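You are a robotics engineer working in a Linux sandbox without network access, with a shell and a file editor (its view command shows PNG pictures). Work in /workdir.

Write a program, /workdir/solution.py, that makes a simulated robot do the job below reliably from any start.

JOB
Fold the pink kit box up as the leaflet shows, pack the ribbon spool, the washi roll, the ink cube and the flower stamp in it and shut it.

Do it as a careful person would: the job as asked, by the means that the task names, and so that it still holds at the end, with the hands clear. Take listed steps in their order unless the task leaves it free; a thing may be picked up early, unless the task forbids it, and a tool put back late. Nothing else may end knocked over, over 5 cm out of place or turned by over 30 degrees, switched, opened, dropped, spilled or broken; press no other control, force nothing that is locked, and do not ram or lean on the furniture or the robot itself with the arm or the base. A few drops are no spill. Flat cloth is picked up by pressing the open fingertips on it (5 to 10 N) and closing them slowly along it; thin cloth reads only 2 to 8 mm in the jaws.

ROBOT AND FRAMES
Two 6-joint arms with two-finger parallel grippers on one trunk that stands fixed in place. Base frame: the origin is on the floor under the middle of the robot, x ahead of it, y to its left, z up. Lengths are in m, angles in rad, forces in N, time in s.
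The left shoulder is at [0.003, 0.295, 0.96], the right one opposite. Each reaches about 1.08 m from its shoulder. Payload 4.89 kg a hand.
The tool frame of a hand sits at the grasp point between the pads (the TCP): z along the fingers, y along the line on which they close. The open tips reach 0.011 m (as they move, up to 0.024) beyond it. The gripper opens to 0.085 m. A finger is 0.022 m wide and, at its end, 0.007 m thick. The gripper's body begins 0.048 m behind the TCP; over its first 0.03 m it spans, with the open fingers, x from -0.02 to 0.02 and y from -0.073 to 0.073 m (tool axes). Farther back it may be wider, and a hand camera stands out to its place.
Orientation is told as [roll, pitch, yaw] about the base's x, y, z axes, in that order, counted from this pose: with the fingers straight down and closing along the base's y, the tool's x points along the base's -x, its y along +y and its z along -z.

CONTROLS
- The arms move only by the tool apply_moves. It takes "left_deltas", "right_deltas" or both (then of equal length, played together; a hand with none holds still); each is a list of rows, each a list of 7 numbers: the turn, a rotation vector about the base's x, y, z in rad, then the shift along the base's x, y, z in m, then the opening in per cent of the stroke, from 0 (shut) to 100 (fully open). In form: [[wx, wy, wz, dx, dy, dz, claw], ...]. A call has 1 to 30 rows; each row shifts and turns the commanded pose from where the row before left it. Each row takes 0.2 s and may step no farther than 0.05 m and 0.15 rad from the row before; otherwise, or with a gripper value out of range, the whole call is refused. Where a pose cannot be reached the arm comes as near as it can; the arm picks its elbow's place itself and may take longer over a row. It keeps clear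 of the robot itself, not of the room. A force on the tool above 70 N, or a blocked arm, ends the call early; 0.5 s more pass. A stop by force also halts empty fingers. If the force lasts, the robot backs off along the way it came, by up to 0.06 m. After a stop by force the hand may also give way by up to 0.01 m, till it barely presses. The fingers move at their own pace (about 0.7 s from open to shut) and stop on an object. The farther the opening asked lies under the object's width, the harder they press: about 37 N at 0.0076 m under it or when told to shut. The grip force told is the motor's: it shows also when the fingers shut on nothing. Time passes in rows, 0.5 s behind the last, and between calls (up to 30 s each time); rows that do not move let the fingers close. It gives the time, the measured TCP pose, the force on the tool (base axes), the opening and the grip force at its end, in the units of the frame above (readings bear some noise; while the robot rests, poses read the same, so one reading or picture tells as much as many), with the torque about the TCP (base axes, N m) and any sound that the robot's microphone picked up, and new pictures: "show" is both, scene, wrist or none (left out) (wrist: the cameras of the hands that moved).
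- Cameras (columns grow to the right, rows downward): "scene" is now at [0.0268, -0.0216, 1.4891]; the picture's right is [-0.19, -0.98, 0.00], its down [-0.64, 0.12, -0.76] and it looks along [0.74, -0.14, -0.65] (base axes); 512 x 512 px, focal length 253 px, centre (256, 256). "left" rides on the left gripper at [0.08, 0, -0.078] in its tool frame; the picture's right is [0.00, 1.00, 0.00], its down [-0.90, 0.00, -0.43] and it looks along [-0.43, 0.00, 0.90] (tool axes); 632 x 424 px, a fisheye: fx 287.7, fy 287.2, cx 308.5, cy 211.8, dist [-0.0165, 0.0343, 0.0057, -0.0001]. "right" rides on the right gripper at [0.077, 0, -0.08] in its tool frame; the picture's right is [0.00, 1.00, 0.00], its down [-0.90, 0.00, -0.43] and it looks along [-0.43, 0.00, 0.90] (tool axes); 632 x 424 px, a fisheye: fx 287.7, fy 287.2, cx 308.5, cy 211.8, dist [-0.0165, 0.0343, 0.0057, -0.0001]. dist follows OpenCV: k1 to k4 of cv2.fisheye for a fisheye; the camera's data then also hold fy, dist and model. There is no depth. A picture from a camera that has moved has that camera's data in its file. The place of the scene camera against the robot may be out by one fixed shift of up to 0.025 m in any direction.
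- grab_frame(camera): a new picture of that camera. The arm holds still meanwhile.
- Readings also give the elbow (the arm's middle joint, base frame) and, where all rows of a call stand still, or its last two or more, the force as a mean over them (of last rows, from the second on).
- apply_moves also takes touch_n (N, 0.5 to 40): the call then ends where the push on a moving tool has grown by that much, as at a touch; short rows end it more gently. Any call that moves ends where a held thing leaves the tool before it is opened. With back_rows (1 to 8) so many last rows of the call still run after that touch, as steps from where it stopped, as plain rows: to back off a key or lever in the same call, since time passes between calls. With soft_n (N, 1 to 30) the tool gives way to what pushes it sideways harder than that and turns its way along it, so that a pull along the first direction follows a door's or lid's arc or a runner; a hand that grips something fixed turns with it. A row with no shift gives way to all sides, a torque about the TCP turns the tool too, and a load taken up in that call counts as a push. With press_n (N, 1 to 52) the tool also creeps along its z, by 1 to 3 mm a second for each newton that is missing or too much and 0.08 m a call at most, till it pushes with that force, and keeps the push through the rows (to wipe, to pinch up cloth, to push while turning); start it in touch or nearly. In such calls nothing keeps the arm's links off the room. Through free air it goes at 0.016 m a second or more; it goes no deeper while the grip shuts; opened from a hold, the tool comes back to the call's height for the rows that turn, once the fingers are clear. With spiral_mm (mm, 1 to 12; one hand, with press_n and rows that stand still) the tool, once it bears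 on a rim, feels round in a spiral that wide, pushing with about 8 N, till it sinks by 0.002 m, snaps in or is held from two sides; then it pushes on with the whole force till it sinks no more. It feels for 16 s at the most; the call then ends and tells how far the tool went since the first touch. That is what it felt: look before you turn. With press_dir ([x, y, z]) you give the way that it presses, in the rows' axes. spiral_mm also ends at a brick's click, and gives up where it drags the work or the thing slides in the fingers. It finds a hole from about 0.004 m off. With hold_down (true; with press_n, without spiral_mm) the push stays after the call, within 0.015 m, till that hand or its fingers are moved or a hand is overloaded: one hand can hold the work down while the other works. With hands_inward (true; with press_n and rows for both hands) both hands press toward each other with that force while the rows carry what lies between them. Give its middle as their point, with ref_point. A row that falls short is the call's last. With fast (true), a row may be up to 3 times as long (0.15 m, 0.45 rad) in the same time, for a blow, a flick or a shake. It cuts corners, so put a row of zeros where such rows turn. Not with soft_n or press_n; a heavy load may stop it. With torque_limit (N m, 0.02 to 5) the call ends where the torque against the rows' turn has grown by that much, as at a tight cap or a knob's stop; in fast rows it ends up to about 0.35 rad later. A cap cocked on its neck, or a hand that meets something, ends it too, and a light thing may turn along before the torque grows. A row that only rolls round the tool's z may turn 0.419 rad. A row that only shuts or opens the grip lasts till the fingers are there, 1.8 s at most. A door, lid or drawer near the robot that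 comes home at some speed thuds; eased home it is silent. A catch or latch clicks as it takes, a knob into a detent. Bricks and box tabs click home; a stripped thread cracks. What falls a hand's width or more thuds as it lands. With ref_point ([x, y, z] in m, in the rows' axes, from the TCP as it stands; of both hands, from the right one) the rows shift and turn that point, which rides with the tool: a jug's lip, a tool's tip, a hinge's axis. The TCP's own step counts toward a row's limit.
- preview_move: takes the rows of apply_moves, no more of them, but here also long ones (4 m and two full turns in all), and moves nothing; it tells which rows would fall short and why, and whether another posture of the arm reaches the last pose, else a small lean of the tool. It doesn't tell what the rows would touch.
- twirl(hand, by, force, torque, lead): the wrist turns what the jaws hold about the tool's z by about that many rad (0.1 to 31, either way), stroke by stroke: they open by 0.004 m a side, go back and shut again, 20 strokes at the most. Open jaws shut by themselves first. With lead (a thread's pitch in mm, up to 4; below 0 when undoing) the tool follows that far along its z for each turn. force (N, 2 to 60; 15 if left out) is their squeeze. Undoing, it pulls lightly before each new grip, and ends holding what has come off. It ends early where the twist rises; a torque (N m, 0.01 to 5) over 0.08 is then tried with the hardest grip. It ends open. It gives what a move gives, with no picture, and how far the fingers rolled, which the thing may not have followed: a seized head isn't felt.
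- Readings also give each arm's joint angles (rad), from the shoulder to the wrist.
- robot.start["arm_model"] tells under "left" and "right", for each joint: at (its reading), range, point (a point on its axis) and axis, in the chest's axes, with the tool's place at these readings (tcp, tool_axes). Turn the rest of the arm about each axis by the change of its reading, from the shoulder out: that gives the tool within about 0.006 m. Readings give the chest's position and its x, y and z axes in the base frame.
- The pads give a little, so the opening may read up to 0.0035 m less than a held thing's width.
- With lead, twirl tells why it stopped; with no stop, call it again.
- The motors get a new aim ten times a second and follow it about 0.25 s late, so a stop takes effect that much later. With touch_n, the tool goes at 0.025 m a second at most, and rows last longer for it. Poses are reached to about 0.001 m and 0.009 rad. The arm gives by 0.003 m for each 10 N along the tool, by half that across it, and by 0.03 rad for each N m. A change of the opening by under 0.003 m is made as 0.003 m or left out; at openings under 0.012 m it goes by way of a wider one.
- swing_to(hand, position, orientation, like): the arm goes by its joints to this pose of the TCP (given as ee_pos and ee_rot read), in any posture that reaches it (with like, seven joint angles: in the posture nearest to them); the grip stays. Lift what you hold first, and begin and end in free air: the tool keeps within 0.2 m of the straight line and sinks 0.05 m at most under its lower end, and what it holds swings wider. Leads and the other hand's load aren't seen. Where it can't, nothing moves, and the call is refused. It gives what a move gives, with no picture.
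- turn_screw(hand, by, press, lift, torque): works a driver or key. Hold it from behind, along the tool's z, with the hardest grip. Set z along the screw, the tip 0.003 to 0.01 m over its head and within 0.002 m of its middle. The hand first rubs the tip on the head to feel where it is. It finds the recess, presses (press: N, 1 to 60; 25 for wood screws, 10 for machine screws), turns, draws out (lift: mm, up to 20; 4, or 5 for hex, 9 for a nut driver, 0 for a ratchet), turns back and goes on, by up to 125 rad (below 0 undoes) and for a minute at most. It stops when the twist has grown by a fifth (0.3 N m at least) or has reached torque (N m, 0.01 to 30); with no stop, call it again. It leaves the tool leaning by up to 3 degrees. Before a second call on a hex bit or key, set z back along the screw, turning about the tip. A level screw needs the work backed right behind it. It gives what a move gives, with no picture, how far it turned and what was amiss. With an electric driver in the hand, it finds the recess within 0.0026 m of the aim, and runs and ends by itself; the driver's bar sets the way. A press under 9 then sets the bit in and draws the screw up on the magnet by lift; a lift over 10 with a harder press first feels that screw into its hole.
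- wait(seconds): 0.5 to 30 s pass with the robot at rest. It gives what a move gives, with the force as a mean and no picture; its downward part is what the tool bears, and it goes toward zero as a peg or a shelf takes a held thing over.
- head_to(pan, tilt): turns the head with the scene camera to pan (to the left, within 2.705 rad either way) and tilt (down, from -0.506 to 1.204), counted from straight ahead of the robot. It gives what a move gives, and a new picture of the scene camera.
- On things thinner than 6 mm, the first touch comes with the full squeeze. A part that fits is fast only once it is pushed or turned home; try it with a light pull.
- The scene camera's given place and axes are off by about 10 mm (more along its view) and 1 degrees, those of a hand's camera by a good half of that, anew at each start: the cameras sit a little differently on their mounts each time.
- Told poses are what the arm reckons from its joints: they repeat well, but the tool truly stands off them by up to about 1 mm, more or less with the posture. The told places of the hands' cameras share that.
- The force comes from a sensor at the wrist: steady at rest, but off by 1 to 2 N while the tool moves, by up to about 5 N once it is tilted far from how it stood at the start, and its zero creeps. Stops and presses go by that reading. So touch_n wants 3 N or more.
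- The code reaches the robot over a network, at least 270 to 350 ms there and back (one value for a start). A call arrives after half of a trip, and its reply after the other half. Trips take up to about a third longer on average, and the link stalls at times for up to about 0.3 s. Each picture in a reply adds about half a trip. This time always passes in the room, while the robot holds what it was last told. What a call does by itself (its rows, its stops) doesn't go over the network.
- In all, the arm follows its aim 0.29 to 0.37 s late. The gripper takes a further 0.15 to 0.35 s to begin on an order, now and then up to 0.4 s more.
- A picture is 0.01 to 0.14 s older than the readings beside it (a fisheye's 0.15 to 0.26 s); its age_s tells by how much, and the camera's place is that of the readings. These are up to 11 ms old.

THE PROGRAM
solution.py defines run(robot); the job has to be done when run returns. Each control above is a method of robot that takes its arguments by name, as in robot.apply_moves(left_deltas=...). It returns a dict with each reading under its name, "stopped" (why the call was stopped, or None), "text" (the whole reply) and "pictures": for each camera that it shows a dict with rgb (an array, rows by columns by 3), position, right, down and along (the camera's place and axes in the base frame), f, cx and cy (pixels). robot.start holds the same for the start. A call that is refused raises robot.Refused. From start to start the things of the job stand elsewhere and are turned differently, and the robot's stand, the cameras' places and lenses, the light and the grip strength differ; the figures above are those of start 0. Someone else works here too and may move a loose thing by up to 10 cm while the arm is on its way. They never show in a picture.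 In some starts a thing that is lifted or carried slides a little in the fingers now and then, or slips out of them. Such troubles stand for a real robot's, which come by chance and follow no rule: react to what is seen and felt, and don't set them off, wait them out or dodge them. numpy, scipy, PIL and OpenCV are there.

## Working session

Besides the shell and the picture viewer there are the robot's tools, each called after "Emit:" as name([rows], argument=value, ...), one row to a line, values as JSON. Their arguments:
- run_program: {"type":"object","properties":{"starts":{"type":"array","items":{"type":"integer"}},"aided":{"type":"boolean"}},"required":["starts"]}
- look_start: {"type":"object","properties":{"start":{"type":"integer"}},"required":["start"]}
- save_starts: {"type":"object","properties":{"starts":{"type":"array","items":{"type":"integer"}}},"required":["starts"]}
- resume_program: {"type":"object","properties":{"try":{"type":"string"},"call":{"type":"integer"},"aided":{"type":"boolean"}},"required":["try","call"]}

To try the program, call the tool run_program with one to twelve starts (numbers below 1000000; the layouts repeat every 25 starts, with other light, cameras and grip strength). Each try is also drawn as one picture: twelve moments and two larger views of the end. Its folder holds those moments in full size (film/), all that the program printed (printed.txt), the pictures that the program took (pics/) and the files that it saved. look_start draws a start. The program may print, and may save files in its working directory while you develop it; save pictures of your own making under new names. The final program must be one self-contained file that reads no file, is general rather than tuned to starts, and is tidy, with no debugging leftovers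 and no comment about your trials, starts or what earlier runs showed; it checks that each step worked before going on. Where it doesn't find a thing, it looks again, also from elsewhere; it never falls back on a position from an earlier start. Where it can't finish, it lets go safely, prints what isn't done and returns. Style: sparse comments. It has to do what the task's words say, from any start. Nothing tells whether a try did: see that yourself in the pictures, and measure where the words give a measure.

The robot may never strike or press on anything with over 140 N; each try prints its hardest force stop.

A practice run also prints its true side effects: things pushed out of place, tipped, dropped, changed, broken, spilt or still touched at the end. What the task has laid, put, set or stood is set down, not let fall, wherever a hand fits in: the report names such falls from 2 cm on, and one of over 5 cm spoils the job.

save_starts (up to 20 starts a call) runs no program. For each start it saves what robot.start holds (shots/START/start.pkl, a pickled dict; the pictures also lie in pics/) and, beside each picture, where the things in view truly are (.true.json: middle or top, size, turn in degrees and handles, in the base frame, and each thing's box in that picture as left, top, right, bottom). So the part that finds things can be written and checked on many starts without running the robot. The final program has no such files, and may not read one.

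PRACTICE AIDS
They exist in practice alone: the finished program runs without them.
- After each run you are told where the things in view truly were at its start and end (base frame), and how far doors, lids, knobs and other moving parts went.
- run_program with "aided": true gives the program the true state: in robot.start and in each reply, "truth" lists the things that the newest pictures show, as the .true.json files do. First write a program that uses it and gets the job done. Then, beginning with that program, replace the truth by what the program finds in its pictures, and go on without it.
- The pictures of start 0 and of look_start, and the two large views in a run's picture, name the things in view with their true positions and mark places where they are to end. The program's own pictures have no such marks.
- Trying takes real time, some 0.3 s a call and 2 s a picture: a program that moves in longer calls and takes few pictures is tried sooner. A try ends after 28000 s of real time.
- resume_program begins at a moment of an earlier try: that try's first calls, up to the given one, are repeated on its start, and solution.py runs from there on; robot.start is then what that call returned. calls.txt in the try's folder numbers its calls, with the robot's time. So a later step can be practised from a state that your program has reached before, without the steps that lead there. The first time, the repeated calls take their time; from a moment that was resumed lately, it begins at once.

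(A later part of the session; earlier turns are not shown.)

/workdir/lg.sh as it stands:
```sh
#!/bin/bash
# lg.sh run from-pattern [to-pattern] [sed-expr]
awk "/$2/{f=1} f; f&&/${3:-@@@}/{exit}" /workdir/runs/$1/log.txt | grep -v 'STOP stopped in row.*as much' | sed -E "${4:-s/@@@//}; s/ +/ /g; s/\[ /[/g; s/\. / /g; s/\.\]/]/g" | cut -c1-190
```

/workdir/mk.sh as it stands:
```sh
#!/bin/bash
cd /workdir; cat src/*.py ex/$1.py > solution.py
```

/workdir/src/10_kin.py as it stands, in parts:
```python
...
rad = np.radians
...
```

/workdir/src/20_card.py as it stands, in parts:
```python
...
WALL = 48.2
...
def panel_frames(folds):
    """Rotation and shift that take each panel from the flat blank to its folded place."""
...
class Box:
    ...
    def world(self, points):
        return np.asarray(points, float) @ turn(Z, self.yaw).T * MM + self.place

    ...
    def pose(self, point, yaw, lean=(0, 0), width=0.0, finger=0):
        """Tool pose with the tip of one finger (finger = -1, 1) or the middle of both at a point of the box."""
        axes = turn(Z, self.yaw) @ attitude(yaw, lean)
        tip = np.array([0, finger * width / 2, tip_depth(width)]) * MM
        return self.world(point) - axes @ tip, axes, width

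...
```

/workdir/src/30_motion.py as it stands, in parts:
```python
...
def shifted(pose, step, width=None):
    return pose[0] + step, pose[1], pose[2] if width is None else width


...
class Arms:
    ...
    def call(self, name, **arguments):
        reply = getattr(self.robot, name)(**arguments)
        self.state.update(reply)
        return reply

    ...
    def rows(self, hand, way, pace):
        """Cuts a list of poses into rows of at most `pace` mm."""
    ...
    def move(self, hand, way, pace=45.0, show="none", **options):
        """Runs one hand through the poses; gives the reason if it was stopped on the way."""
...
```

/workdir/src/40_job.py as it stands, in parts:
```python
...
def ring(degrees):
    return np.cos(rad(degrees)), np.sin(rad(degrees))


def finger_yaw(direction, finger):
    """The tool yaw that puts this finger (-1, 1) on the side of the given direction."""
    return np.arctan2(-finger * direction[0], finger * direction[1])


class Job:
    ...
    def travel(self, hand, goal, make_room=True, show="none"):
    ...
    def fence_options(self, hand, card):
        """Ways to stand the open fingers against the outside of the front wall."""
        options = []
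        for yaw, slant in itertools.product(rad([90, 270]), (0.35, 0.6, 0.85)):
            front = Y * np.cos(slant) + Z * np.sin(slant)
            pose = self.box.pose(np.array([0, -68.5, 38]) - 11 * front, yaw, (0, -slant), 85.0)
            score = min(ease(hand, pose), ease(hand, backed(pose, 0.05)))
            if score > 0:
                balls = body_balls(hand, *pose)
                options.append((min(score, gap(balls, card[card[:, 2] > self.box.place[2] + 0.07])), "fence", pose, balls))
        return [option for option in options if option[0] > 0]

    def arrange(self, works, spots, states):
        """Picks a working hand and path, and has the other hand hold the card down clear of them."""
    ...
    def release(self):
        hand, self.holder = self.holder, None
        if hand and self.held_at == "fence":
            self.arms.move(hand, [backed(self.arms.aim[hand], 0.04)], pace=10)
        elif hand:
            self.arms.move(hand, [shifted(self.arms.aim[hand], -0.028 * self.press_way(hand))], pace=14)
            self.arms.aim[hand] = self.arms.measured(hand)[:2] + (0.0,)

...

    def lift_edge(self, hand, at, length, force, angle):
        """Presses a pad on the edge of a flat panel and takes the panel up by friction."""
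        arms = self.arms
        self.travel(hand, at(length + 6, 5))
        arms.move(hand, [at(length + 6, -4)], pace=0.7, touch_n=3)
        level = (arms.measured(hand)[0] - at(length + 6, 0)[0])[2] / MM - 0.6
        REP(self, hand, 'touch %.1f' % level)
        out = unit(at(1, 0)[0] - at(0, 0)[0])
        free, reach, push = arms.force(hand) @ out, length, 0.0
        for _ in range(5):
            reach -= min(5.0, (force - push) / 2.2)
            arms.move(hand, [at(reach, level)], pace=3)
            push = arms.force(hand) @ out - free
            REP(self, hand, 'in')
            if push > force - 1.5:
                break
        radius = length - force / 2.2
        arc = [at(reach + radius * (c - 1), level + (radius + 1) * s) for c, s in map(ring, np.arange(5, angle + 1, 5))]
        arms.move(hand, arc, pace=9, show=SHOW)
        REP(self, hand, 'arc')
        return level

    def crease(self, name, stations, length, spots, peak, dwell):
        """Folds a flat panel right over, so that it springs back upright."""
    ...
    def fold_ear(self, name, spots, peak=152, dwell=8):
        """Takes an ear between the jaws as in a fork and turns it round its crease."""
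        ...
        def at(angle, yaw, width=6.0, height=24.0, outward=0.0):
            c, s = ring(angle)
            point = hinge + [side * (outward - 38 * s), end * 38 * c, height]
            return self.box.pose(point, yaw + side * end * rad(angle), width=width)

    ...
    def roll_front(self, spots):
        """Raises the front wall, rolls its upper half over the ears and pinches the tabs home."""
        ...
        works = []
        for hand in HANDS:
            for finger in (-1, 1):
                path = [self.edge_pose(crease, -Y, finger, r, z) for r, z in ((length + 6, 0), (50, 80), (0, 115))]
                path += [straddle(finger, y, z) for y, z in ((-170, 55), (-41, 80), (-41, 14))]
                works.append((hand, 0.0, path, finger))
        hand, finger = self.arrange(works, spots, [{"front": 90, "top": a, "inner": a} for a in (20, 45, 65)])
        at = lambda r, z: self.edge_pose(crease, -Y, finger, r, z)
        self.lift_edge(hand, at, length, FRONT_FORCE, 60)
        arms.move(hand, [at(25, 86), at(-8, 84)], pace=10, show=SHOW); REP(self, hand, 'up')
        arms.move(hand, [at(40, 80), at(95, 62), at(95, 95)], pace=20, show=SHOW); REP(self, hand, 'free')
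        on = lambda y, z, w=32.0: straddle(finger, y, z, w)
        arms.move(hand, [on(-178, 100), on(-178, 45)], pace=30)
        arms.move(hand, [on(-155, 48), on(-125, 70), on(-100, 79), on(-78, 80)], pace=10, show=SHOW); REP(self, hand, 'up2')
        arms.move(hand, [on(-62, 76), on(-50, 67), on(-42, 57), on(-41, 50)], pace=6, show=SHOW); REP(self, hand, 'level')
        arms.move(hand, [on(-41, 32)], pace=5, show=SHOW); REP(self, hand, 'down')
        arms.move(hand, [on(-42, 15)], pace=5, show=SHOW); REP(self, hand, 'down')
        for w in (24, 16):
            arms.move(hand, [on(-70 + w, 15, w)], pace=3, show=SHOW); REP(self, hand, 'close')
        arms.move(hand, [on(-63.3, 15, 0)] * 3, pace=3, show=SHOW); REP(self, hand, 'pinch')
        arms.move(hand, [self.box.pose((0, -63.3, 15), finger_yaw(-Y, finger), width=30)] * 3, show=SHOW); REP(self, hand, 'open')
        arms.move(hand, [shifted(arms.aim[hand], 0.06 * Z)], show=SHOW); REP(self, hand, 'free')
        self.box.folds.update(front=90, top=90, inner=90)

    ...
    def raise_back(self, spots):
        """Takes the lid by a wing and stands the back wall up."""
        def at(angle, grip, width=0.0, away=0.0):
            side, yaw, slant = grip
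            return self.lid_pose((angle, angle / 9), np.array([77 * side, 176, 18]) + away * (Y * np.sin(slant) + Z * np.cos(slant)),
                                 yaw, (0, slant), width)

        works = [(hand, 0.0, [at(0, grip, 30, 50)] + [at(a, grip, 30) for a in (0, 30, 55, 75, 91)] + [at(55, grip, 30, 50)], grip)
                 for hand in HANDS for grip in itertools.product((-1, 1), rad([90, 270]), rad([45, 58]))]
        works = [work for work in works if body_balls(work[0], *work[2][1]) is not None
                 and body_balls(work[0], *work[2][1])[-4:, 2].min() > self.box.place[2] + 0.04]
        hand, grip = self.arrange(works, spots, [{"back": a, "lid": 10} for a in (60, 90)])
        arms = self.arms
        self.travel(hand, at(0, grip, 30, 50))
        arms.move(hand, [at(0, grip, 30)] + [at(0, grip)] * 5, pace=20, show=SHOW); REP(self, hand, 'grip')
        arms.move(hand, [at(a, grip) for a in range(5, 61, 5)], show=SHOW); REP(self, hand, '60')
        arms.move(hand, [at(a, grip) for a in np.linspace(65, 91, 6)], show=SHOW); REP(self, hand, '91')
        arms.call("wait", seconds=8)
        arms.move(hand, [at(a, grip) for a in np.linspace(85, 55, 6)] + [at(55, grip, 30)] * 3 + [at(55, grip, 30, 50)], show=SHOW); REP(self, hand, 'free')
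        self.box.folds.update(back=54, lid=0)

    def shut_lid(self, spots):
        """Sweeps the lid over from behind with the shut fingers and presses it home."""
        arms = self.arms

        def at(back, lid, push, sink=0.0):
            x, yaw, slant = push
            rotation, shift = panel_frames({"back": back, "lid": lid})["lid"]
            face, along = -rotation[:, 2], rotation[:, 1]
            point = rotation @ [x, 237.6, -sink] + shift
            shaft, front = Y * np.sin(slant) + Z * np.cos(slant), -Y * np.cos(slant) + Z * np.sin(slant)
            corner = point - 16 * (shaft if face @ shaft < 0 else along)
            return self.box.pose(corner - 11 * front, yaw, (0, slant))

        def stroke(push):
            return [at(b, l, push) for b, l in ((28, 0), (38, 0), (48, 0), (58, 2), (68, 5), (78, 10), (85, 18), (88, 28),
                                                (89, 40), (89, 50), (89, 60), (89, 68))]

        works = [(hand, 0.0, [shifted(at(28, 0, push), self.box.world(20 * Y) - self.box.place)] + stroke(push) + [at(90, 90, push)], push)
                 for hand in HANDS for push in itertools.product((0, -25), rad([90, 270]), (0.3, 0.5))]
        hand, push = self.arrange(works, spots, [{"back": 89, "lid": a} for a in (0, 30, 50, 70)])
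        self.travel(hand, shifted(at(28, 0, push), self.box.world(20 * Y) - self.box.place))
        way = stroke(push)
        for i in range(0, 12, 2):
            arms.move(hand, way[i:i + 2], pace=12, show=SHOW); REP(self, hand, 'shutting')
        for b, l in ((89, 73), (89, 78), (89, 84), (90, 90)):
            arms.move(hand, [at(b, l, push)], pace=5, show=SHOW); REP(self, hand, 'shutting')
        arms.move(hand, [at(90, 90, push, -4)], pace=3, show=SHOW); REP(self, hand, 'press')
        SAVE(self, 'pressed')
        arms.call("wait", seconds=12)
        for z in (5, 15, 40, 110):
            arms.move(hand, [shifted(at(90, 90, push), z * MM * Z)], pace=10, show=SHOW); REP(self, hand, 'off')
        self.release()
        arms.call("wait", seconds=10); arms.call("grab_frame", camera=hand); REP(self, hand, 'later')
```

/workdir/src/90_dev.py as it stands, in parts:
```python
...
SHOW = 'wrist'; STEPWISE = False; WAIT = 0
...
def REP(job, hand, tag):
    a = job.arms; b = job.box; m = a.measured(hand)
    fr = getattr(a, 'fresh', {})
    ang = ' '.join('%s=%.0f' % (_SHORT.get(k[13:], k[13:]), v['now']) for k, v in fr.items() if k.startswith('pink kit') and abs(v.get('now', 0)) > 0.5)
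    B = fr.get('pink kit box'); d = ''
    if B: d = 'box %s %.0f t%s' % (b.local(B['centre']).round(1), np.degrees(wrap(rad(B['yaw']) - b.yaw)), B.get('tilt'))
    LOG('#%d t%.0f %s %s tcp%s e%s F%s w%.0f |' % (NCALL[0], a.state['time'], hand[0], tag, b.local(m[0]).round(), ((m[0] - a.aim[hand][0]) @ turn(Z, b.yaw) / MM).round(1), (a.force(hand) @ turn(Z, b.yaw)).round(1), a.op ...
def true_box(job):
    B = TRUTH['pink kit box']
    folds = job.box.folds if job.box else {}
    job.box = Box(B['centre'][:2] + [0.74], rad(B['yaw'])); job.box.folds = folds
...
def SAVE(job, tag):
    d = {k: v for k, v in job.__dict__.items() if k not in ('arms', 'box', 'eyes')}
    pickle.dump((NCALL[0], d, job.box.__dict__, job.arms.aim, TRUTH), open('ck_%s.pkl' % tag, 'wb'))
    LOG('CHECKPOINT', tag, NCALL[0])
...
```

Emit:
resume_program(try="015_start37", call=116, aided=true)

```text
start 37: the program ran to its end; ended at 460 s after 23 calls; force stops 0; side effects: none; picture: runs/017_start37/film.png
truly, at the start (base frame, m): pink kit box middle [0.76, -0.028, 0.741], turned -8.0 degrees; ribbon spool middle [0.84, -0.351, 0.754], turned -171.0 degrees; pink kit box inside top [0.76, -0.027, 0.743], turned -8.0 degrees; washi roll middle [0.764, -0.359, 0.752], turned -171.0 degrees; ink cube middle [0.83, -0.266, 0.754], turned -176.0 degrees; flower stamp middle [0.757, -0.274, 0.754], turned -176.0 degrees; pink kit box left back ear middle [0.668, 0.075, 0.741], turned to 0.0 degrees (shut 90.0, open 0.0); pink kit box left side middle [0.655, -0.014, 0.741], turned to -0.0 degrees (shut 90.0, open 0.0); pink kit box left lid wing middle [0.69, 0.162, 0.741], turned to 0.0 degrees (shut 90.0, open 0.0); pink kit box left front ear middle [0.643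, -0.106, 0.741], turned to -0.0 degrees (shut 90.0, open 0.0); pink kit box back wall middle [0.772, 0.062, 0.741], turned to -0.0 degrees (shut 90.0, open 0.0); pink kit box lid middle [0.784, 0.146, 0.741], turned to -0.0 degrees (shut 90.0, open 0.0); pink kit box lid flap middle [0.795, 0.226, 0.741], turned to 0.0 degrees (shut 90.0, open 0.0); pink kit box front wall middle [0.748, -0.118, 0.741], turned to -0.0 degrees (shut 90.0, open 0.0); pink kit box wall top middle [0.744, -0.146, 0.741], turned to -0.0 degrees (shut 90.0, open 0.0); pink kit box inner wall middle [0.74, -0.172, 0.741], turned to 0.0 degrees (shut 90.0, open 0.0)
truly, at the end (base frame, m): pink kit box middle [0.758, -0.028, 0.741], turned -9.0 degrees; ribbon spool middle [0.84, -0.351, 0.754], turned -171.0 degrees; pink kit box inside top [0.758, -0.026, 0.743], turned -9.0 degrees; washi roll middle [0.764, -0.359, 0.752], turned -171.0 degrees; ink cube middle [0.83, -0.266, 0.754], turned -176.0 degrees; flower stamp middle [0.757, -0.274, 0.754], turned -176.0 degrees; pink kit box wall top middle [0.748, -0.09, 0.79], turned to 80.8 degrees (shut 90.0, open 0.0); pink kit box front wall middle [0.747, -0.094, 0.766], turned to 89.5 degrees (shut 90.0, open 0.0); pink kit box inner wall middle [0.748, -0.087, 0.767], turned to 98.2 degrees (shut 90.0, open 0.0); pink kit box lid flap middle [0.765, 0.016, 0.887], turned to 102.0 degrees (shut 90.0, open 0.0); pink kit box lid middle [0.77, 0.05, 0.838], turned to 55.7 degrees (shut 90.0, open 0.0); pink kit box right lid wing middle [0.844, 0.02, 0.835], turned to 88.1 degrees (shut 90.0, open 0.0); pink kit box left lid wing middle [0.691, 0.045, 0.835], turned to 88.8 degrees (shut 90.0, open 0.0); pink kit box right side middle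 [0.838, -0.041, 0.766], turned to 89.6 degrees (shut 90.0, open 0.0); pink kit box left side middle [0.677, -0.015, 0.766], turned to 89.6 degrees (shut 90.0, open 0.0); pink kit box right back ear middle [0.822, 0.028, 0.766], turned to 86.8 degrees (shut 90.0, open 0.0)
truly, parts that move: pink kit box left back ear turns from 90 (shut) to 0 (open) degrees: 0 at the start, 0 to 90 on the way, 89.3 at the end; pink kit box left side turns from 90 (shut) to 0 (open) degrees: -0 at the start, -0 to 89.6 on the way, 89.6 at the end; pink kit box left lid wing turns from 90 (shut) to 0 (open) degrees: 0 at the start, 0 to 88.9 on the way, 88.8 at the end; pink kit box left front ear turns from 90 (shut) to 0 (open) degrees: -0 at the start, -0 to 89.6 on the way, 89.6 at the end; pink kit box back wall turns from 90 (shut) to 0 (open) degrees: -0 at the start, -0 to 90.5 on the way, 85.3 at the end; pink kit box lid turns from 90 (shut) to 0 (open) degrees: -0 at the start, -0 to 93.3 on the way, 55.7 at the end; pink kit box lid flap turns from 90 (shut) to 0 (open) degrees: 0 at the start, 0 to 104.5 on the way, 102 at the end; pink kit box front wall turns from 90 (shut) to 0 (open) degrees: -0 at the start, -0 to 89.5 on the way, 89.5 at the end
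```

```bash
cd /workdir; ./lg.sh 017_start37 'plan' '' 's/(Lbe|Rbe|Lfe|Rfe|top|in|fr|Ls|Rs)=[0-9]+//g'
```

```text
plan left (0, np.float64(1.5707963267948966), 0.3) 0.011 fence (array([0., -84., 37]), np.float64(1.41), array([-0.13, -0.84]))
#119 t395 r fence tcp[-0 -84 37] e[-0.2 0.3 0.4] F[1.4 -1.7 -0.1] w85 | 
#121 t401 l shutting tcp[0 214 110] e[0.4 -0.8 -0.1] F[-0.1 0.6 0.8] w0 | flap=102 Rw=88 Lw=89 bk=45 box [-0.2 1 1 ] 0 t0
#122 t404 l shutting tcp[1 167 152] e[0.5 -0.4 -0.4] F[0.9 0.3 1 ] w0 | flap=102 lid=1 Rw=88 Lw=89 bk=58 box [0 0 2] 0 t0
#123 t407 l shutting tcp[0 99 175] e[0.3 -0.7 -0.2] F[1 1.1 1.8] w0 | flap=102 lid=4 Rw=88 Lw=89 bk=81 box [0 0 2] 0 t1
#124 t409 l shutting tcp[0 40 167] e[0.3 -0.5 0.7] F[0.3 2.5 2.7] w0 | flap=102 lid=24 Rw=88 Lw=89 bk=90 box [-0.2 1 3 ] 0 t1
#125 t412 l shutting tcp[-0 4 141] e[-0.1 -1 0.3] F[0.5 1.2 2.4] w0 | lid=48 flap=102 Rw=88 Lw=89 bk=90 box [-0.2 1 3 ] 0 t2
#126 t414 l shutting tcp[0 -13 113] e[0.5 -0.3 1 ] F[1.3 1.4 2.8] w0 | lid=66 flap=102 Rw=88 Lw=89 bk=90 box [-0.2 1 3 ] 0 t2
#127 t416 l shutting tcp[0 -17 104] e[0.4 -0.9 0.6] F[-0.2 -0 3.1] w0 | lid=71 flap=102 Rw=88 Lw=89 bk=90 box [0 0 1] 0 t0
#128 t418 l shutting tcp[-0 -19 95] e[-0.4 -0.6 -0.3] F[0.9 0.9 3 ] w0 | flap=102 lid=78 Lw=89 Rw=88 bk=90 box [0 0 1] 0 t0
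#129 t420 l shutting tcp[-1 -21 83] e[-0.6 -0.2 -0.6] F[0.7 1.3 2.9] w0 | flap=102 lid=85 Lw=89 Rw=88 bk=90 box [0 0 1] 0 t0
#130 t423 l shutting tcp[0 -23 72] e[0.1 -0.4 1.4] F[0 1.6 4.2] w0 | flap=102 lid=93 Rw=88 Lw=89 bk=90 box [0 0 1] 0 t0
#131 t424 l press tcp[0 -23 72] e[0.1 -0.4 5 ] F[-3.1 1.4 12.3] w0 | flap=102 lid=93 Rw=88 Lw=89 bk=90 box [0 0 1] 0 t0
CHECKPOINT pressed 131
#133 t439 l off tcp[-0 -23 75] e[-0.5 -0.7 -1.1] F[-0.3 0.8 1.8] w0 | flap=102 lid=92 Lw=89 Rw=88 bk=90 box [0 0 1] 0 t0
#134 t441 l off tcp[-0 -24 86] e[-0.3 -1 -0.3] F[0.2 2 1.6] w0 | flap=102 lid=86 Lw=89 Rw=88 bk=89 box [0 0 1] 0 t0
#135 t443 l off tcp[-1 -23 110] e[-0.7 -0.8 -1.3] F[0.1 1.4 0.6] w0 | flap=102 lid=76 Lw=89 Rw=88 bk=85 box [0 0 1] 0 t0
#136 t446 l off tcp[-0 -23 180] e[-0.3 -0.6 -0.7] F[-0.1 0.5 1.5] w0 | flap=102 lid=56 Rw=88 Lw=89 box [0 0 1] 0 t0
#139 t459 l later tcp[-0 -23 180] e[-0.4 -0.7 -0.6] F[0.4 0.5 1.8] w0 | flap=102 lid=56 Rw=88 Lw=89 box [0 0 1] 0 t0
```

```bash
cd /workdir && python3 - <<'E'
p='src/40_job.py'; s=open(p).read()
s=s.replace("def lift_edge(self, hand, at, length, force, angle):","def lift_edge(self, hand, at, length, force, angle, curl=0.0):")
s=s.replace("""        arc = [at(reach + radius * (c - 1), level + (radius + 1) * s) for c, s in map(ring, np.arange(5, angle + 1, 5))]
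""","""        arc = []
        for a in np.arange(5, angle + 1, 5):
            (c, s), chord = ring(a), radius - curl * a / angle
            arc.append(at(reach - radius + chord * c, level + (chord + 1) * s))
""")
s=s.replace("FRONT_FORCE, 60)","FRONT_FORCE, 60, CURL)")
s=s.replace("""        arms.move(hand, [self.box.pose((0, -63.3, 15), finger_yaw(-Y, finger), width=30)] * 3""","""        arms.move(hand, [on(-63.3, 9, 0)], pace=2, show=SHOW); REP(self, hand, 'pushed')
        arms.move(hand, [self.box.pose((0, -63.3, 15), finger_yaw(-Y, finger), width=30)] * 3""")
i=s.index("        works = [(hand, 0.0, [at(0, grip, 30, 50)]"); j=s.index("    def shut_lid")
s=s[:i]+'''        works = [(hand, 0.0, [at(0, grip, 40, 50)] + [at(a, grip, 40) for a in (0, 30, 55)] + [at(33, grip, 40, 50)], grip)
                 for hand in HANDS for grip in itertools.product((-1, 1), rad([90, 270]), rad([30, 45]))]
        hand, grip = self.arrange(works, spots, [{"back": a, "lid": 5} for a in (30, 55)])
        arms = self.arms
        self.travel(hand, at(0, grip, 40, 50))
        arms.move(hand, [at(0, grip, 40)] + [at(0, grip)] * 5, pace=20); REP(self, hand, 'grip')
        arms.move(hand, [at(a, grip) for a in range(5, 56, 5)], show=SHOW); REP(self, hand, '55')
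        arms.call("wait", seconds=4)
        arms.move(hand, [at(a, grip) for a in np.linspace(50, 33, 4)] + [at(33, grip, 40)] * 3 + [at(33, grip, 40, 50)], show=SHOW); REP(self, hand, 'free')
        self.box.folds.update(back=32, lid=0)

'''+s[j:]
s=s.replace("""((28, 0), (38, 0), (48, 0), (58, 2), (68, 5), (78, 10), (85, 18), (88, 28),
                                                (89, 40), (89, 50), (89, 60), (89, 68))]""","""((20, 0), (33, 0), (46, 0), (58, 2), (68, 5), (78, 10), (85, 18), (88, 28),
                                                (89, 38), (89, 47), (89, 55), (89, 62))]""").replace("at(28, 0, push)","at(20, 0, push)")
i=s.index("        for i in range(0, 12, 2):"); j=s.index("        SAVE(self, 'pressed')")
s=s[:i]+'''        for i in range(0, 12, 6):
            arms.move(hand, way[i:i + 6], pace=12, show=SHOW); REP(self, hand, 'shutting')
        other = self.holder
        fence = arms.aim[other]

        def tuck(lid, flap, down=26.0):
            rotation, shift = panel_frames({"back": 89.5, "lid": lid, "flap": flap})["flap"]
            corner = rotation @ [0, 237.6 + down, 0] + shift
            return self.box.world(corner) - self.box.world([0, -68.5, 38]) + fence[0], fence[1], fence[2]

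        if TUCK:
            first = tuck(62, TUCK - 15)
            arms.move(other, [shifted(fence, self.box.world(-25 * Y + 8 * Z) - self.box.place), shifted(first, self.box.world(-12 * Y) - self.box.place)], pace=12, show=SHOW); REP(self, other, 'lifted')
            arms.move(other, [tuck(62, a) for a in np.linspace(TUCK - 15, 104, 5)], pace=6, show=SHOW); REP(self, other, 'tucked')
            for lid, flap, down in ((66, 104, 26), (70, 103, 23), (75, 101, 14)):
                a, b = arms.rows(hand, [at(89.5, lid, push)], 45), arms.rows(other, [tuck(lid, flap, down)], 45)
                arms.call("apply_moves", **{hand + "_deltas": a, other + "_deltas": b}, show=SHOW)
                arms.aim[hand], arms.aim[other] = at(89.5, lid, push), tuck(lid, flap, down)
                REP(self, hand, 'both')
            self.release()
        for b, l in ((89.5, 77), (89.5, 83), (90, 90)):
            arms.move(hand, [at(b, l, push)], pace=5, show=SHOW, touch_n=20); REP(self, hand, 'shutting')
        arms.move(hand, [at(90, 90, push, -4)], pace=3, show=SHOW, touch_n=20); REP(self, hand, 'press')
'''+s[j:]
s=s.replace("for z in (5, 15, 40, 110):","for z in (8, 25, 110):").replace("""arms.call("wait", seconds=10); arms.call("grab_frame", camera=hand)""","""arms.call("wait", seconds=15); arms.call("grab_frame", camera="scene")""")
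s=s.replace("itertools.product(rad([90, 270]), (0.35, 0.6, 0.85))","itertools.product(rad([90, 270]), (0.6,))")
open(p,'w').write(s)
E
cat > ex/f5.py <<'E'

def experiment(job):
    global FRONT_FORCE, CURL, TUCK, SHOW
    def look(): job.arms.call('grab_frame',camera='scene'); true_box(job)
    true_box(job); SHOW='none'
    base=[(0,50),(0,-50),(0,0)]
    job.crease(("side",-1),(0,-30,30),WALL,base,148,[7])
    job.crease(("side",1),(0,-30,30),WALL,base,150,[7])
    look()
    spots=[(0,100),(0,150),(0,200),(0,-100),(0,-140)]
    for k in ("front ear","back ear"):
        for s in (-1,1): job.fold_ear((k,s),spots,dwell=5)
    look(); SAVE(job,'ears'); SHOW='wrist'
    FRONT_FORCE,CURL,fl,TUCK,wing={12:(12,9,172,0,160),37:(12,13,160,90,160),62:(15,6,145,81,160),87:(15,10,122,68,160),112:(10,10,100,55,160),137:(13,9,160,90,145)}[START]
    job.roll_front([(0,45),(0,25),(-35,30),(35,30)])
    look(); SAVE(job,'front'); SHOW='none'
    lid=[(0,125),(0,160),(0,225),(-30,130),(30,130)]
    for s in (-1,1): job.crease(("wing",s),(195,),40,lid,wing,[6]); look()
    SAVE(job,'wings')
    job.crease("flap",(0,-40,40),39.4,lid,fl,[6])
    look(); SAVE(job,'lid'); SHOW='wrist'
    job.raise_back([(x,y) for x in (-45,0,45) for y in (-20,10)])
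    look(); SAVE(job,'back'); SHOW='both'
    job.shut_lid(['fence'])
E
./mk.sh f5 && python3 fake.py 37 && grep -E 'plan|FAKE|Error|Failed|line' /tmp/fake_start37/log.txt | sed 's/np.float64//g'| cut -c1-200 | tail -6
```

```text
plan right -1 0.0023 (0, 45, 2.8) (array([-0., 44., 30.]), (-1.01), array([0.04, 0.3 ]))
plan left (array([-77., 195.,   0.]), -1) 0.0067 (30, 130, 2.8) (array([ 30., 127.,  31.]), (1.43), array([-0.08, -0.54]))
plan left (array([ 77., 195.,   0.]), 1) 0.0084 (-30, 130, 2.8) (array([-30., 127.,  31.]), (1.43), array([-0.08, -0.54]))
plan left (array([ 40. , 237.6,   0. ]), 1) 0.0121 (-30, 130, 2.8) None
plan left (-1, (4.71238898038469), (0.7853981633974483)) 0.0118 (0, 10, 2.8) (array([ 0., 13., 31.]), (1.43), array([-0.04, -0.3 ]))
plan left (0, (1.5707963267948966), 0.5) 0.0117 fence (array([  0., -84.,  41.]), (1.43), array([-0.08, -0.59]))
```

Emit:
run_program(starts=[12,37,62,87,112,137], aided=true)

```text
start 12: the program ran to its end; ended at 441 s after 138 calls; force stops 0; side effects: kit tray was pushed out of place; kit box lid is still touched; picture: runs/018_start12/film.png
truly, at the start (base frame, m): pink kit box middle [0.76, -0.028, 0.741], turned -8.0 degrees; ribbon spool middle [0.84, -0.351, 0.754], turned -171.0 degrees; pink kit box inside top [0.76, -0.027, 0.743], turned -8.0 degrees; washi roll middle [0.764, -0.359, 0.752], turned -171.0 degrees; ink cube middle [0.83, -0.266, 0.754], turned -176.0 degrees; flower stamp middle [0.757, -0.274, 0.754], turned -176.0 degrees; pink kit box left back ear middle [0.668, 0.075, 0.741], turned to 0.0 degrees (shut 90.0, open 0.0); pink kit box left lid wing middle [0.69, 0.162, 0.741], turned to 0.0 degrees (shut 90.0, open 0.0); pink kit box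 left side middle [0.655, -0.014, 0.741], turned to -0.0 degrees (shut 90.0, open 0.0); pink kit box back wall middle [0.772, 0.062, 0.741], turned to -0.0 degrees (shut 90.0, open 0.0); pink kit box lid middle [0.784, 0.146, 0.741], turned to -0.0 degrees (shut 90.0, open 0.0); pink kit box left front ear middle [0.643, -0.106, 0.741], turned to -0.0 degrees (shut 90.0, open 0.0); pink kit box lid flap middle [0.795, 0.226, 0.741], turned to 0.0 degrees (shut 90.0, open 0.0); pink kit box inner wall middle [0.74, -0.172, 0.741], turned to 0.0 degrees (shut 90.0, open 0.0); pink kit box wall top middle [0.744, -0.146, 0.741], turned to -0.0 degrees (shut 90.0, open 0.0); goods tray middle [0.797, -0.312, 0.746], turned -174.0 degrees
truly, at the end (base frame, m): pink kit box middle [0.743, -0.152, 0.758], turned -2.0 degrees; ribbon spool middle [0.845, -0.46, 0.754], turned -176.0 degrees; pink kit box inside top [0.743, -0.151, 0.759], turned -2.0 degrees; washi roll middle [0.77, -0.461, 0.752], turned -177.0 degrees; ink cube middle [0.844, -0.374, 0.754], turned 179.0 degrees; flower stamp middle [0.77, -0.375, 0.754], turned 178.0 degrees; pink kit box lid flap middle [0.745, -0.084, 0.936], turned to 100.7 degrees (shut 90.0, open 0.0); pink kit box lid middle [0.745, -0.071, 0.876], turned to 3.4 degrees (shut 90.0, open 0.0); pink kit box back wall middle [0.745, -0.082, 0.791], turned to 71.4 degrees (shut 90.0, open 0.0); pink kit box left back ear middle [0.683, -0.089, 0.797], turned to 83.4 degrees (shut 90.0, open 0.0); pink kit box right back ear middle [0.805, -0.094, 0.796], turned to 86.6 degrees (shut 90.0, open 0.0); pink kit box right lid wing middle [0.822, -0.091, 0.881], turned to 89.9 degrees (shut 90.0, open 0.0); pink kit box left side middle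 [0.655, -0.153, 0.781], turned to 74.7 degrees (shut 90.0, open 0.0); pink kit box right side middle [0.83, -0.158, 0.781], turned to 77.0 degrees (shut 90.0, open 0.0); pink kit box left lid wing middle [0.668, -0.086, 0.881], turned to 89.5 degrees (shut 90.0, open 0.0); pink kit box left front ear middle [0.681, -0.218, 0.779], turned to 88.6 degrees (shut 90.0, open 0.0)
truly, parts that move: pink kit box left back ear turns from 90 (shut) to 0 (open) degrees: 0 at the start, -6.3 to 147.1 on the way, 83.4 at the end; pink kit box left lid wing turns from 90 (shut) to 0 (open) degrees: 0 at the start, 0 to 153.9 on the way, 89.5 at the end; pink kit box left side turns from 90 (shut) to 0 (open) degrees: -0 at the start, -0 to 137.6 on the way, 74.7 at the end; pink kit box back wall turns from 90 (shut) to 0 (open) degrees: -0 at the start, -0.5 to 94.8 on the way, 71.4 at the end; pink kit box lid turns from 90 (shut) to 0 (open) degrees: -0 at the start, -0.2 to 10.9 on the way, 3.4 at the end; pink kit box left front ear turns from 90 (shut) to 0 (open) degrees: -0 at the start, -6.3 to 152.1 on the way, 88.6 at the end; pink kit box lid flap turns from 90 (shut) to 0 (open) degrees: 0 at the start, 0 to 170 on the way, 100.7 at the end; pink kit box inner wall turns from 90 (shut) to 0 (open) degrees: 0 at the start, -1.6 to 0.9 on the way, -0 at the end

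start 37: the program ran to its end; ended at 400 s after 131 calls; force stops 1, the hardest at 74 N; side effects: kit box lid is still touched; picture: runs/018_start37/film.png
truly, at the start (base frame, m): pink kit box middle [0.76, -0.028, 0.741], turned -8.0 degrees; ribbon spool middle [0.84, -0.351, 0.754], turned -171.0 degrees; pink kit box inside top [0.76, -0.027, 0.743], turned -8.0 degrees; washi roll middle [0.764, -0.359, 0.752], turned -171.0 degrees; ink cube middle [0.83, -0.266, 0.754], turned -176.0 degrees; flower stamp middle [0.757, -0.274, 0.754], turned -176.0 degrees; pink kit box left back ear middle [0.668, 0.075, 0.741], turned to 0.0 degrees (shut 90.0, open 0.0); pink kit box left side middle [0.655, -0.014, 0.741], turned to -0.0 degrees (shut 90.0, open 0.0); pink kit box left lid wing middle [0.69, 0.162, 0.741], turned to 0.0 degrees (shut 90.0, open 0.0); pink kit box left front ear middle [0.643, -0.106, 0.741], turned to -0.0 degrees (shut 90.0, open 0.0); pink kit box back wall middle [0.772, 0.062, 0.741], turned to -0.0 degrees (shut 90.0, open 0.0); pink kit box lid middle [0.784, 0.146, 0.741], turned to -0.0 degrees (shut 90.0, open 0.0); pink kit box lid flap middle [0.795, 0.226, 0.741], turned to 0.0 degrees (shut 90.0, open 0.0); pink kit box front wall middle [0.748, -0.118, 0.741], turned to -0.0 degrees (shut 90.0, open 0.0); pink kit box wall top middle [0.744, -0.146, 0.741], turned to -0.0 degrees (shut 90.0, open 0.0); pink kit box inner wall middle [0.74, -0.172, 0.741], turned to 0.0 degrees (shut 90.0, open 0.0)
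truly, at the end (base frame, m): pink kit box middle [0.753, -0.086, 0.784], turned -9.0 degrees; pink kit box inside top [0.753, -0.086, 0.787], turned -9.0 degrees; washi roll middle [0.764, -0.359, 0.752], turned -171.0 degrees; flower stamp middle [0.757, -0.274, 0.754], turned -176.0 degrees; pink kit box back wall middle [0.761, -0.038, 0.852], turned to 53.4 degrees (shut 90.0, open 0.0); pink kit box lid middle [0.76, -0.043, 0.937], turned to -0.1 degrees (shut 90.0, open 0.0); pink kit box left back ear middle [0.7, -0.048, 0.846], turned to 90.3 degrees (shut 90.0, open 0.0); pink kit box left side middle [0.667, -0.089, 0.802], turned to 80.9 degrees (shut 90.0, open 0.0); pink kit box right back ear middle [0.815, -0.066, 0.845], turned to 92.5 degrees (shut 90.0, open 0.0); pink kit box inner wall middle [0.739, -0.175, 0.777], turned to 59.5 degrees (shut 90.0, open 0.0); pink kit box right side middle [0.835, -0.115, 0.803], turned to 82.2 degrees (shut 90.0, open 0.0); pink kit box front wall middle [0.742, -0.16, 0.746], turned to 51.5 degrees (shut 90.0, open 0.0); pink kit box left front ear middle [0.687, -0.145, 0.763], turned to 85.3 degrees (shut 90.0, open 0.0); pink kit box left lid wing middle [0.681, -0.049, 0.939], turned to 89.6 degrees (shut 90.0, open 0.0); pink kit box right lid wing middle [0.834, -0.073, 0.939], turned to 89.4 degrees (shut 90.0, open 0.0); pink kit box wall top middle [0.738, -0.185, 0.754], turned to 48.6 degrees (shut 90.0, open 0.0)
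truly, parts that move: pink kit box left back ear turns from 90 (shut) to 0 (open) degrees: 0 at the start, -4.6 to 146.5 on the way, 90.3 at the end; pink kit box left side turns from 90 (shut) to 0 (open) degrees: -0 at the start, -0 to 136.7 on the way, 80.9 at the end; pink kit box left lid wing turns from 90 (shut) to 0 (open) degrees: 0 at the start, 0 to 154.1 on the way, 89.6 at the end; pink kit box left front ear turns from 90 (shut) to 0 (open) degrees: -0 at the start, -4.6 to 147.4 on the way, 85.3 at the end; pink kit box back wall turns from 90 (shut) to 0 (open) degrees: -0 at the start, -0.2 to 93.4 on the way, 53.4 at the end; pink kit box lid turns from 90 (shut) to 0 (open) degrees: -0 at the start, -0.4 to 8.1 on the way, -0.1 at the end; pink kit box lid flap turns from 90 (shut) to 0 (open) degrees: 0 at the start, 0 to 154 on the way, 90.8 at the end; pink kit box front wall turns from 90 (shut) to 0 (open) degrees: -0 at the start, -6.6 to 90.6 on the way, 51.5 at the end

start 62: the program ran to its end; ended at 457 s after 146 calls; force stops 0; side effects: kit tray was pushed out of place; kit box lid is still touched; picture: runs/018_start62/film.png
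truly, at the start (base frame, m): pink kit box middle [0.76, -0.028, 0.741], turned -8.0 degrees; ribbon spool middle [0.84, -0.351, 0.754], turned -171.0 degrees; pink kit box inside top [0.76, -0.027, 0.743], turned -8.0 degrees; washi roll middle [0.764, -0.359, 0.752], turned -171.0 degrees; ink cube middle [0.83, -0.266, 0.754], turned -176.0 degrees; flower stamp middle [0.757, -0.274, 0.754], turned -176.0 degrees; pink kit box left lid wing middle [0.69, 0.162, 0.741], turned to 0.0 degrees (shut 90.0, open 0.0); pink kit box left back ear middle [0.668, 0.075, 0.741], turned to 0.0 degrees (shut 90.0, open 0.0); pink kit box lid middle [0.784, 0.146, 0.741], turned to -0.0 degrees (shut 90.0, open 0.0); pink kit box back wall middle [0.772, 0.062, 0.741], turned to -0.0 degrees (shut 90.0, open 0.0); pink kit box left side middle [0.655, -0.014, 0.741], turned to -0.0 degrees (shut 90.0, open 0.0); pink kit box lid flap middle [0.795, 0.226, 0.741], turned to 0.0 degrees (shut 90.0, open 0.0); pink kit box right lid wing middle [0.878, 0.136, 0.741], turned to 0.0 degrees (shut 90.0, open 0.0); pink kit box left front ear middle [0.643, -0.106, 0.741], turned to -0.0 degrees (shut 90.0, open 0.0); pink kit box right back ear middle [0.877, 0.047, 0.741], turned to 0.0 degrees (shut 90.0, open 0.0); pink kit box front wall middle [0.748, -0.118, 0.741], turned to -0.0 degrees (shut 90.0, open 0.0)
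truly, at the end (base frame, m): pink kit box middle [0.75, -0.165, 0.766], turned 1.0 degrees; ribbon spool middle [0.849, -0.468, 0.754], turned -176.0 degrees; pink kit box inside top [0.75, -0.164, 0.768], turned 1.0 degrees; washi roll middle [0.773, -0.47, 0.752], turned -176.0 degrees; ink cube middle [0.847, -0.382, 0.754], turned 179.0 degrees; flower stamp middle [0.774, -0.384, 0.754], turned 178.0 degrees; pink kit box lid middle [0.748, -0.073, 0.888], turned to 2.0 degrees (shut 90.0, open 0.0); pink kit box back wall middle [0.749, -0.094, 0.805], turned to 61.9 degrees (shut 90.0, open 0.0); pink kit box lid flap middle [0.748, -0.077, 0.956], turned to 78.3 degrees (shut 90.0, open 0.0); pink kit box left back ear middle [0.688, -0.108, 0.81], turned to 82.9 degrees (shut 90.0, open 0.0); pink kit box right back ear middle [0.809, -0.107, 0.809], turned to 86.8 degrees (shut 90.0, open 0.0); pink kit box right lid wing middle [0.827, -0.089, 0.894], turned to 86.9 degrees (shut 90.0, open 0.0); pink kit box left lid wing middle [0.671, -0.092, 0.894], turned to 87.4 degrees (shut 90.0, open 0.0); pink kit box left side middle [0.663, -0.172, 0.789], turned to 77.4 degrees (shut 90.0, open 0.0); pink kit box right side middle [0.837, -0.169, 0.789], turned to 78.0 degrees (shut 90.0, open 0.0); pink kit box left front ear middle [0.693, -0.236, 0.781], turned to 86.2 degrees (shut 90.0, open 0.0)
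truly, parts that move: pink kit box left lid wing turns from 90 (shut) to 0 (open) degrees: 0 at the start, 0 to 152.3 on the way, 87.4 at the end; pink kit box left back ear turns from 90 (shut) to 0 (open) degrees: 0 at the start, -8 to 147.2 on the way, 82.9 at the end; pink kit box lid turns from 90 (shut) to 0 (open) degrees: -0 at the start, -0.2 to 6.5 on the way, 2 at the end; pink kit box back wall turns from 90 (shut) to 0 (open) degrees: -0 at the start, -0.3 to 69.9 on the way, 61.9 at the end; pink kit box left side turns from 90 (shut) to 0 (open) degrees: -0 at the start, -0 to 138.4 on the way, 77.4 at the end; pink kit box lid flap turns from 90 (shut) to 0 (open) degrees: 0 at the start, 0 to 133.3 on the way, 78.3 at the end; pink kit box right lid wing turns from 90 (shut) to 0 (open) degrees: 0 at the start, 0 to 147.6 on the way, 86.9 at the end; pink kit box left front ear turns from 90 (shut) to 0 (open) degrees: -0 at the start, -8 to 146.6 on the way, 86.2 at the end

start 87: the program ran to its end; ended at 444 s after 148 calls; force stops 0; side effects: none; picture: runs/018_start87/film.png
truly, at the start (base frame, m): pink kit box middle [0.76, -0.028, 0.741], turned -8.0 degrees; ribbon spool middle [0.84, -0.351, 0.754], turned -171.0 degrees; pink kit box inside top [0.76, -0.027, 0.743], turned -8.0 degrees; washi roll middle [0.764, -0.359, 0.752], turned -171.0 degrees; ink cube middle [0.83, -0.266, 0.754], turned -176.0 degrees; flower stamp middle [0.757, -0.274, 0.754], turned -176.0 degrees; pink kit box left back ear middle [0.668, 0.075, 0.741], turned to 0.0 degrees (shut 90.0, open 0.0); pink kit box left side middle [0.655, -0.014, 0.741], turned to -0.0 degrees (shut 90.0, open 0.0); pink kit box left lid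 wing middle [0.69, 0.162, 0.741], turned to 0.0 degrees (shut 90.0, open 0.0); pink kit box back wall middle [0.772, 0.062, 0.741], turned to -0.0 degrees (shut 90.0, open 0.0); pink kit box left front ear middle [0.643, -0.106, 0.741], turned to -0.0 degrees (shut 90.0, open 0.0); pink kit box lid middle [0.784, 0.146, 0.741], turned to -0.0 degrees (shut 90.0, open 0.0); pink kit box front wall middle [0.748, -0.118, 0.741], turned to -0.0 degrees (shut 90.0, open 0.0); pink kit box wall top middle [0.744, -0.146, 0.741], turned to -0.0 degrees (shut 90.0, open 0.0); pink kit box lid flap middle [0.795, 0.226, 0.741], turned to 0.0 degrees (shut 90.0, open 0.0); pink kit box right back ear middle [0.877, 0.047, 0.741], turned to 0.0 degrees (shut 90.0, open 0.0)
truly, at the end (base frame, m): pink kit box middle [0.762, -0.001, 0.741], turned -9.0 degrees; ribbon spool middle [0.84, -0.351, 0.754], turned -171.0 degrees; pink kit box inside top [0.762, 0.0, 0.743], turned -9.0 degrees; washi roll middle [0.764, -0.359, 0.752], turned -171.0 degrees; ink cube middle [0.83, -0.266, 0.754], turned -176.0 degrees; flower stamp middle [0.757, -0.274, 0.754], turned -176.0 degrees; pink kit box inner wall middle [0.748, -0.088, 0.794], turned to 44.7 degrees (shut 90.0, open 0.0); pink kit box wall top middle [0.746, -0.105, 0.774], turned to 54.4 degrees (shut 90.0, open 0.0); pink kit box front wall middle [0.749, -0.086, 0.756], turned to 36.7 degrees (shut 90.0, open 0.0); pink kit box left front ear middle [0.696, -0.057, 0.77], turned to 85.4 degrees (shut 90.0, open 0.0); pink kit box right front ear middle [0.807, -0.073, 0.769], turned to 88.6 degrees (shut 90.0, open 0.0); pink kit box left side middle [0.678, 0.012, 0.765], turned to 80.6 degrees (shut 90.0,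 open 0.0); pink kit box right side middle [0.846, -0.015, 0.765], turned to 82.2 degrees (shut 90.0, open 0.0); pink kit box left back ear middle [0.714, 0.072, 0.77], turned to 86.2 degrees (shut 90.0, open 0.0); pink kit box right back ear middle [0.83, 0.054, 0.769], turned to 86.5 degrees (shut 90.0, open 0.0); pink kit box back wall middle [0.776, 0.088, 0.746], turned to 10.8 degrees (shut 90.0, open 0.0)
truly, parts that move: pink kit box left back ear turns from 90 (shut) to 0 (open) degrees: 0 at the start, -3.6 to 147.2 on the way, 86.2 at the end; pink kit box left side turns from 90 (shut) to 0 (open) degrees: -0 at the start, -0 to 136.2 on the way, 80.6 at the end; pink kit box left lid wing turns from 90 (shut) to 0 (open) degrees: 0 at the start, 0 to 150.6 on the way, 88.9 at the end; pink kit box back wall turns from 90 (shut) to 0 (open) degrees: -0 at the start, -0.2 to 55.3 on the way, 10.8 at the end; pink kit box left front ear turns from 90 (shut) to 0 (open) degrees: -0 at the start, -3.6 to 146 on the way, 85.4 at the end; pink kit box lid turns from 90 (shut) to 0 (open) degrees: -0 at the start, -2.9 to 6.3 on the way, -2.5 at the end; pink kit box front wall turns from 90 (shut) to 0 (open) degrees: -0 at the start, -1.6 to 88.7 on the way, 36.7 at the end; pink kit box wall top turns from 90 (shut) to 0 (open) degrees: -0 at the start, -0.6 to 97.3 on the way, 54.4 at the end

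start 112: the program ran to its end; ended at 299 s after 103 calls; force stops 0; side effects: none; picture: runs/018_start112/film.png
truly, at the start (base frame, m): pink kit box middle [0.76, -0.028, 0.741], turned -8.0 degrees; ribbon spool middle [0.84, -0.351, 0.754], turned -171.0 degrees; pink kit box inside top [0.76, -0.027, 0.743], turned -8.0 degrees; washi roll middle [0.764, -0.359, 0.752], turned -171.0 degrees; ink cube middle [0.83, -0.266, 0.754], turned -176.0 degrees; flower stamp middle [0.757, -0.274, 0.754], turned -176.0 degrees; pink kit box left back ear middle [0.668, 0.075, 0.741], turned to 0.0 degrees (shut 90.0, open 0.0); pink kit box left lid wing middle [0.69, 0.162, 0.741], turned to 0.0 degrees (shut 90.0, open 0.0); pink kit box left side middle [0.655, -0.014, 0.741], turned to -0.0 degrees (shut 90.0, open 0.0); pink kit box back wall middle [0.772, 0.062, 0.741], turned to -0.0 degrees (shut 90.0, open 0.0); pink kit box lid middle [0.784, 0.146, 0.741], turned to -0.0 degrees (shut 90.0, open 0.0); pink kit box left front ear middle [0.643, -0.106, 0.741], turned to -0.0 degrees (shut 90.0, open 0.0); pink kit box lid flap middle [0.795, 0.226, 0.741], turned to 0.0 degrees (shut 90.0, open 0.0); pink kit box front wall middle [0.748, -0.118, 0.741], turned to -0.0 degrees (shut 90.0, open 0.0); pink kit box right lid wing middle [0.878, 0.136, 0.741], turned to 0.0 degrees (shut 90.0, open 0.0); pink kit box right back ear middle [0.877, 0.047, 0.741], turned to 0.0 degrees (shut 90.0, open 0.0)
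truly, at the end (base frame, m): pink kit box middle [0.228, 0.246, 0.054], turned 128.0 degrees; ribbon spool middle [0.84, -0.351, 0.754], turned -171.0 degrees; pink kit box inside top [0.229, 0.247, 0.052], turned 128.0 degrees; washi roll middle [0.764, -0.359, 0.752], turned -171.0 degrees; ink cube middle [0.83, -0.266, 0.754], turned -176.0 degrees; flower stamp middle [0.757, -0.274, 0.754], turned -176.0 degrees
truly, parts that move: pink kit box left back ear turns from 90 (shut) to 0 (open) degrees: 0 at the start, -2.7 to 147.3 on the way, 86 at the end; pink kit box left lid wing turns from 90 (shut) to 0 (open) degrees: 0 at the start, 0 to 0.1 on the way, 0.1 at the end; pink kit box left side turns from 90 (shut) to 0 (open) degrees: -0 at the start, -0 to 135.8 on the way, 79.6 at the end; pink kit box back wall turns from 90 (shut) to 0 (open) degrees: -0 at the start, -0.2 to 5 on the way, -0.2 at the end; pink kit box lid turns from 90 (shut) to 0 (open) degrees: -0 at the start, -0.1 to 0.6 on the way, 0.4 at the end; pink kit box left front ear turns from 90 (shut) to 0 (open) degrees: -0 at the start, -2.7 to 147.5 on the way, 86.1 at the end; pink kit box lid flap turns from 90 (shut) to 0 (open) degrees: 0 at the start, 0 to 0.2 on the way, 0.2 at the end; pink kit box front wall turns from 90 (shut) to 0 (open) degrees: -0 at the start, -3 to -0 on the way, -0.1 at the end

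start 137: the program ran to its end; ended at 392 s after 128 calls; force stops 1, the hardest at 76 N; side effects: kit box front is still touched; kit box back is still touched; kit box lid is still touched; kit box flap is still touched; picture: runs/018_start137/film.png
truly, at the start (base frame, m): pink kit box middle [0.76, -0.028, 0.741], turned -8.0 degrees; ribbon spool middle [0.84, -0.351, 0.754], turned -171.0 degrees; pink kit box inside top [0.76, -0.027, 0.743], turned -8.0 degrees; washi roll middle [0.764, -0.359, 0.752], turned -171.0 degrees; ink cube middle [0.83, -0.266, 0.754], turned -176.0 degrees; flower stamp middle [0.757, -0.274, 0.754], turned -176.0 degrees; pink kit box left back ear middle [0.668, 0.075, 0.741], turned to 0.0 degrees (shut 90.0, open 0.0); pink kit box left lid wing middle [0.69, 0.162, 0.741], turned to 0.0 degrees (shut 90.0, open 0.0); pink kit box left side middle [0.655, -0.014, 0.741], turned to -0.0 degrees (shut 90.0, open 0.0); pink kit box back wall middle [0.772, 0.062, 0.741], turned to -0.0 degrees (shut 90.0, open 0.0); pink kit box left front ear middle [0.643, -0.106, 0.741], turned to -0.0 degrees (shut 90.0, open 0.0); pink kit box lid middle [0.784, 0.146, 0.741], turned to -0.0 degrees (shut 90.0, open 0.0); pink kit box lid flap middle [0.795, 0.226, 0.741], turned to 0.0 degrees (shut 90.0, open 0.0); pink kit box front wall middle [0.748, -0.118, 0.741], turned to -0.0 degrees (shut 90.0, open 0.0); pink kit box wall top middle [0.744, -0.146, 0.741], turned to -0.0 degrees (shut 90.0, open 0.0); pink kit box right lid wing middle [0.878, 0.136, 0.741], turned to 0.0 degrees (shut 90.0, open 0.0)
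truly, at the end (base frame, m): pink kit box middle [0.766, -0.025, 0.819], turned -13.0 degrees; pink kit box inside top [0.766, -0.025, 0.821], turned -13.0 degrees; washi roll middle [0.764, -0.359, 0.752], turned -171.0 degrees; flower stamp middle [0.757, -0.274, 0.754], turned -176.0 degrees; pink kit box wall top middle [0.748, -0.099, 0.795], turned to 79.6 degrees (shut 90.0, open 0.0); pink kit box back wall middle [0.771, -0.008, 0.887], turned to 92.5 degrees (shut 90.0, open 0.0); pink kit box front wall middle [0.752, -0.081, 0.778], turned to 90.7 degrees (shut 90.0, open 0.0); pink kit box inner wall middle [0.753, -0.078, 0.785], turned to 99.4 degrees (shut 90.0, open 0.0); pink kit box lid middle [0.755, -0.079, 0.931], turned to 0.8 degrees (shut 90.0, open 0.0); pink kit box left back ear middle [0.7, -0.007, 0.867], turned to 150.5 degrees (shut 90.0, open 0.0); pink kit box right back ear middle [0.834, -0.038, 0.864], turned to 150.9 degrees (shut 90.0, open 0.0); pink kit box left lid wing middle [0.675, -0.073, 0.919], turned to 81.3 degrees (shut 90.0, open 0.0); pink kit box right side middle [0.842, -0.063, 0.831], turned to 88.5 degrees (shut 90.0, open 0.0); pink kit box left side middle [0.681, -0.026, 0.834], turned to 88.5 degrees (shut 90.0, open 0.0); pink kit box right lid wing middle [0.831, -0.109, 0.917], turned to 79.4 degrees (shut 90.0, open 0.0); pink kit box lid flap middle [0.741, -0.14, 0.946], turned to 91.4 degrees (shut 90.0, open 0.0)
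truly, parts that move: pink kit box left back ear turns from 90 (shut) to 0 (open) degrees: 0 at the start, -6.2 to 150.5 on the way, 150.5 at the end; pink kit box left lid wing turns from 90 (shut) to 0 (open) degrees: 0 at the start, 0 to 138.7 on the way, 81.3 at the end; pink kit box left side turns from 90 (shut) to 0 (open) degrees: -0 at the start, -0 to 137.5 on the way, 88.5 at the end; pink kit box back wall turns from 90 (shut) to 0 (open) degrees: -0 at the start, -0.2 to 92.5 on the way, 92.5 at the end; pink kit box left front ear turns from 90 (shut) to 0 (open) degrees: -0 at the start, -6.2 to 147.4 on the way, 90.8 at the end; pink kit box lid turns from 90 (shut) to 0 (open) degrees: -0 at the start, -0.5 to 4.9 on the way, 0.8 at the end; pink kit box lid flap turns from 90 (shut) to 0 (open) degrees: 0 at the start, 0 to 155 on the way, 91.4 at the end; pink kit box front wall turns from 90 (shut) to 0 (open) degrees: -0 at the start, -5.7 to 90.7 on the way, 90.7 at the end
```

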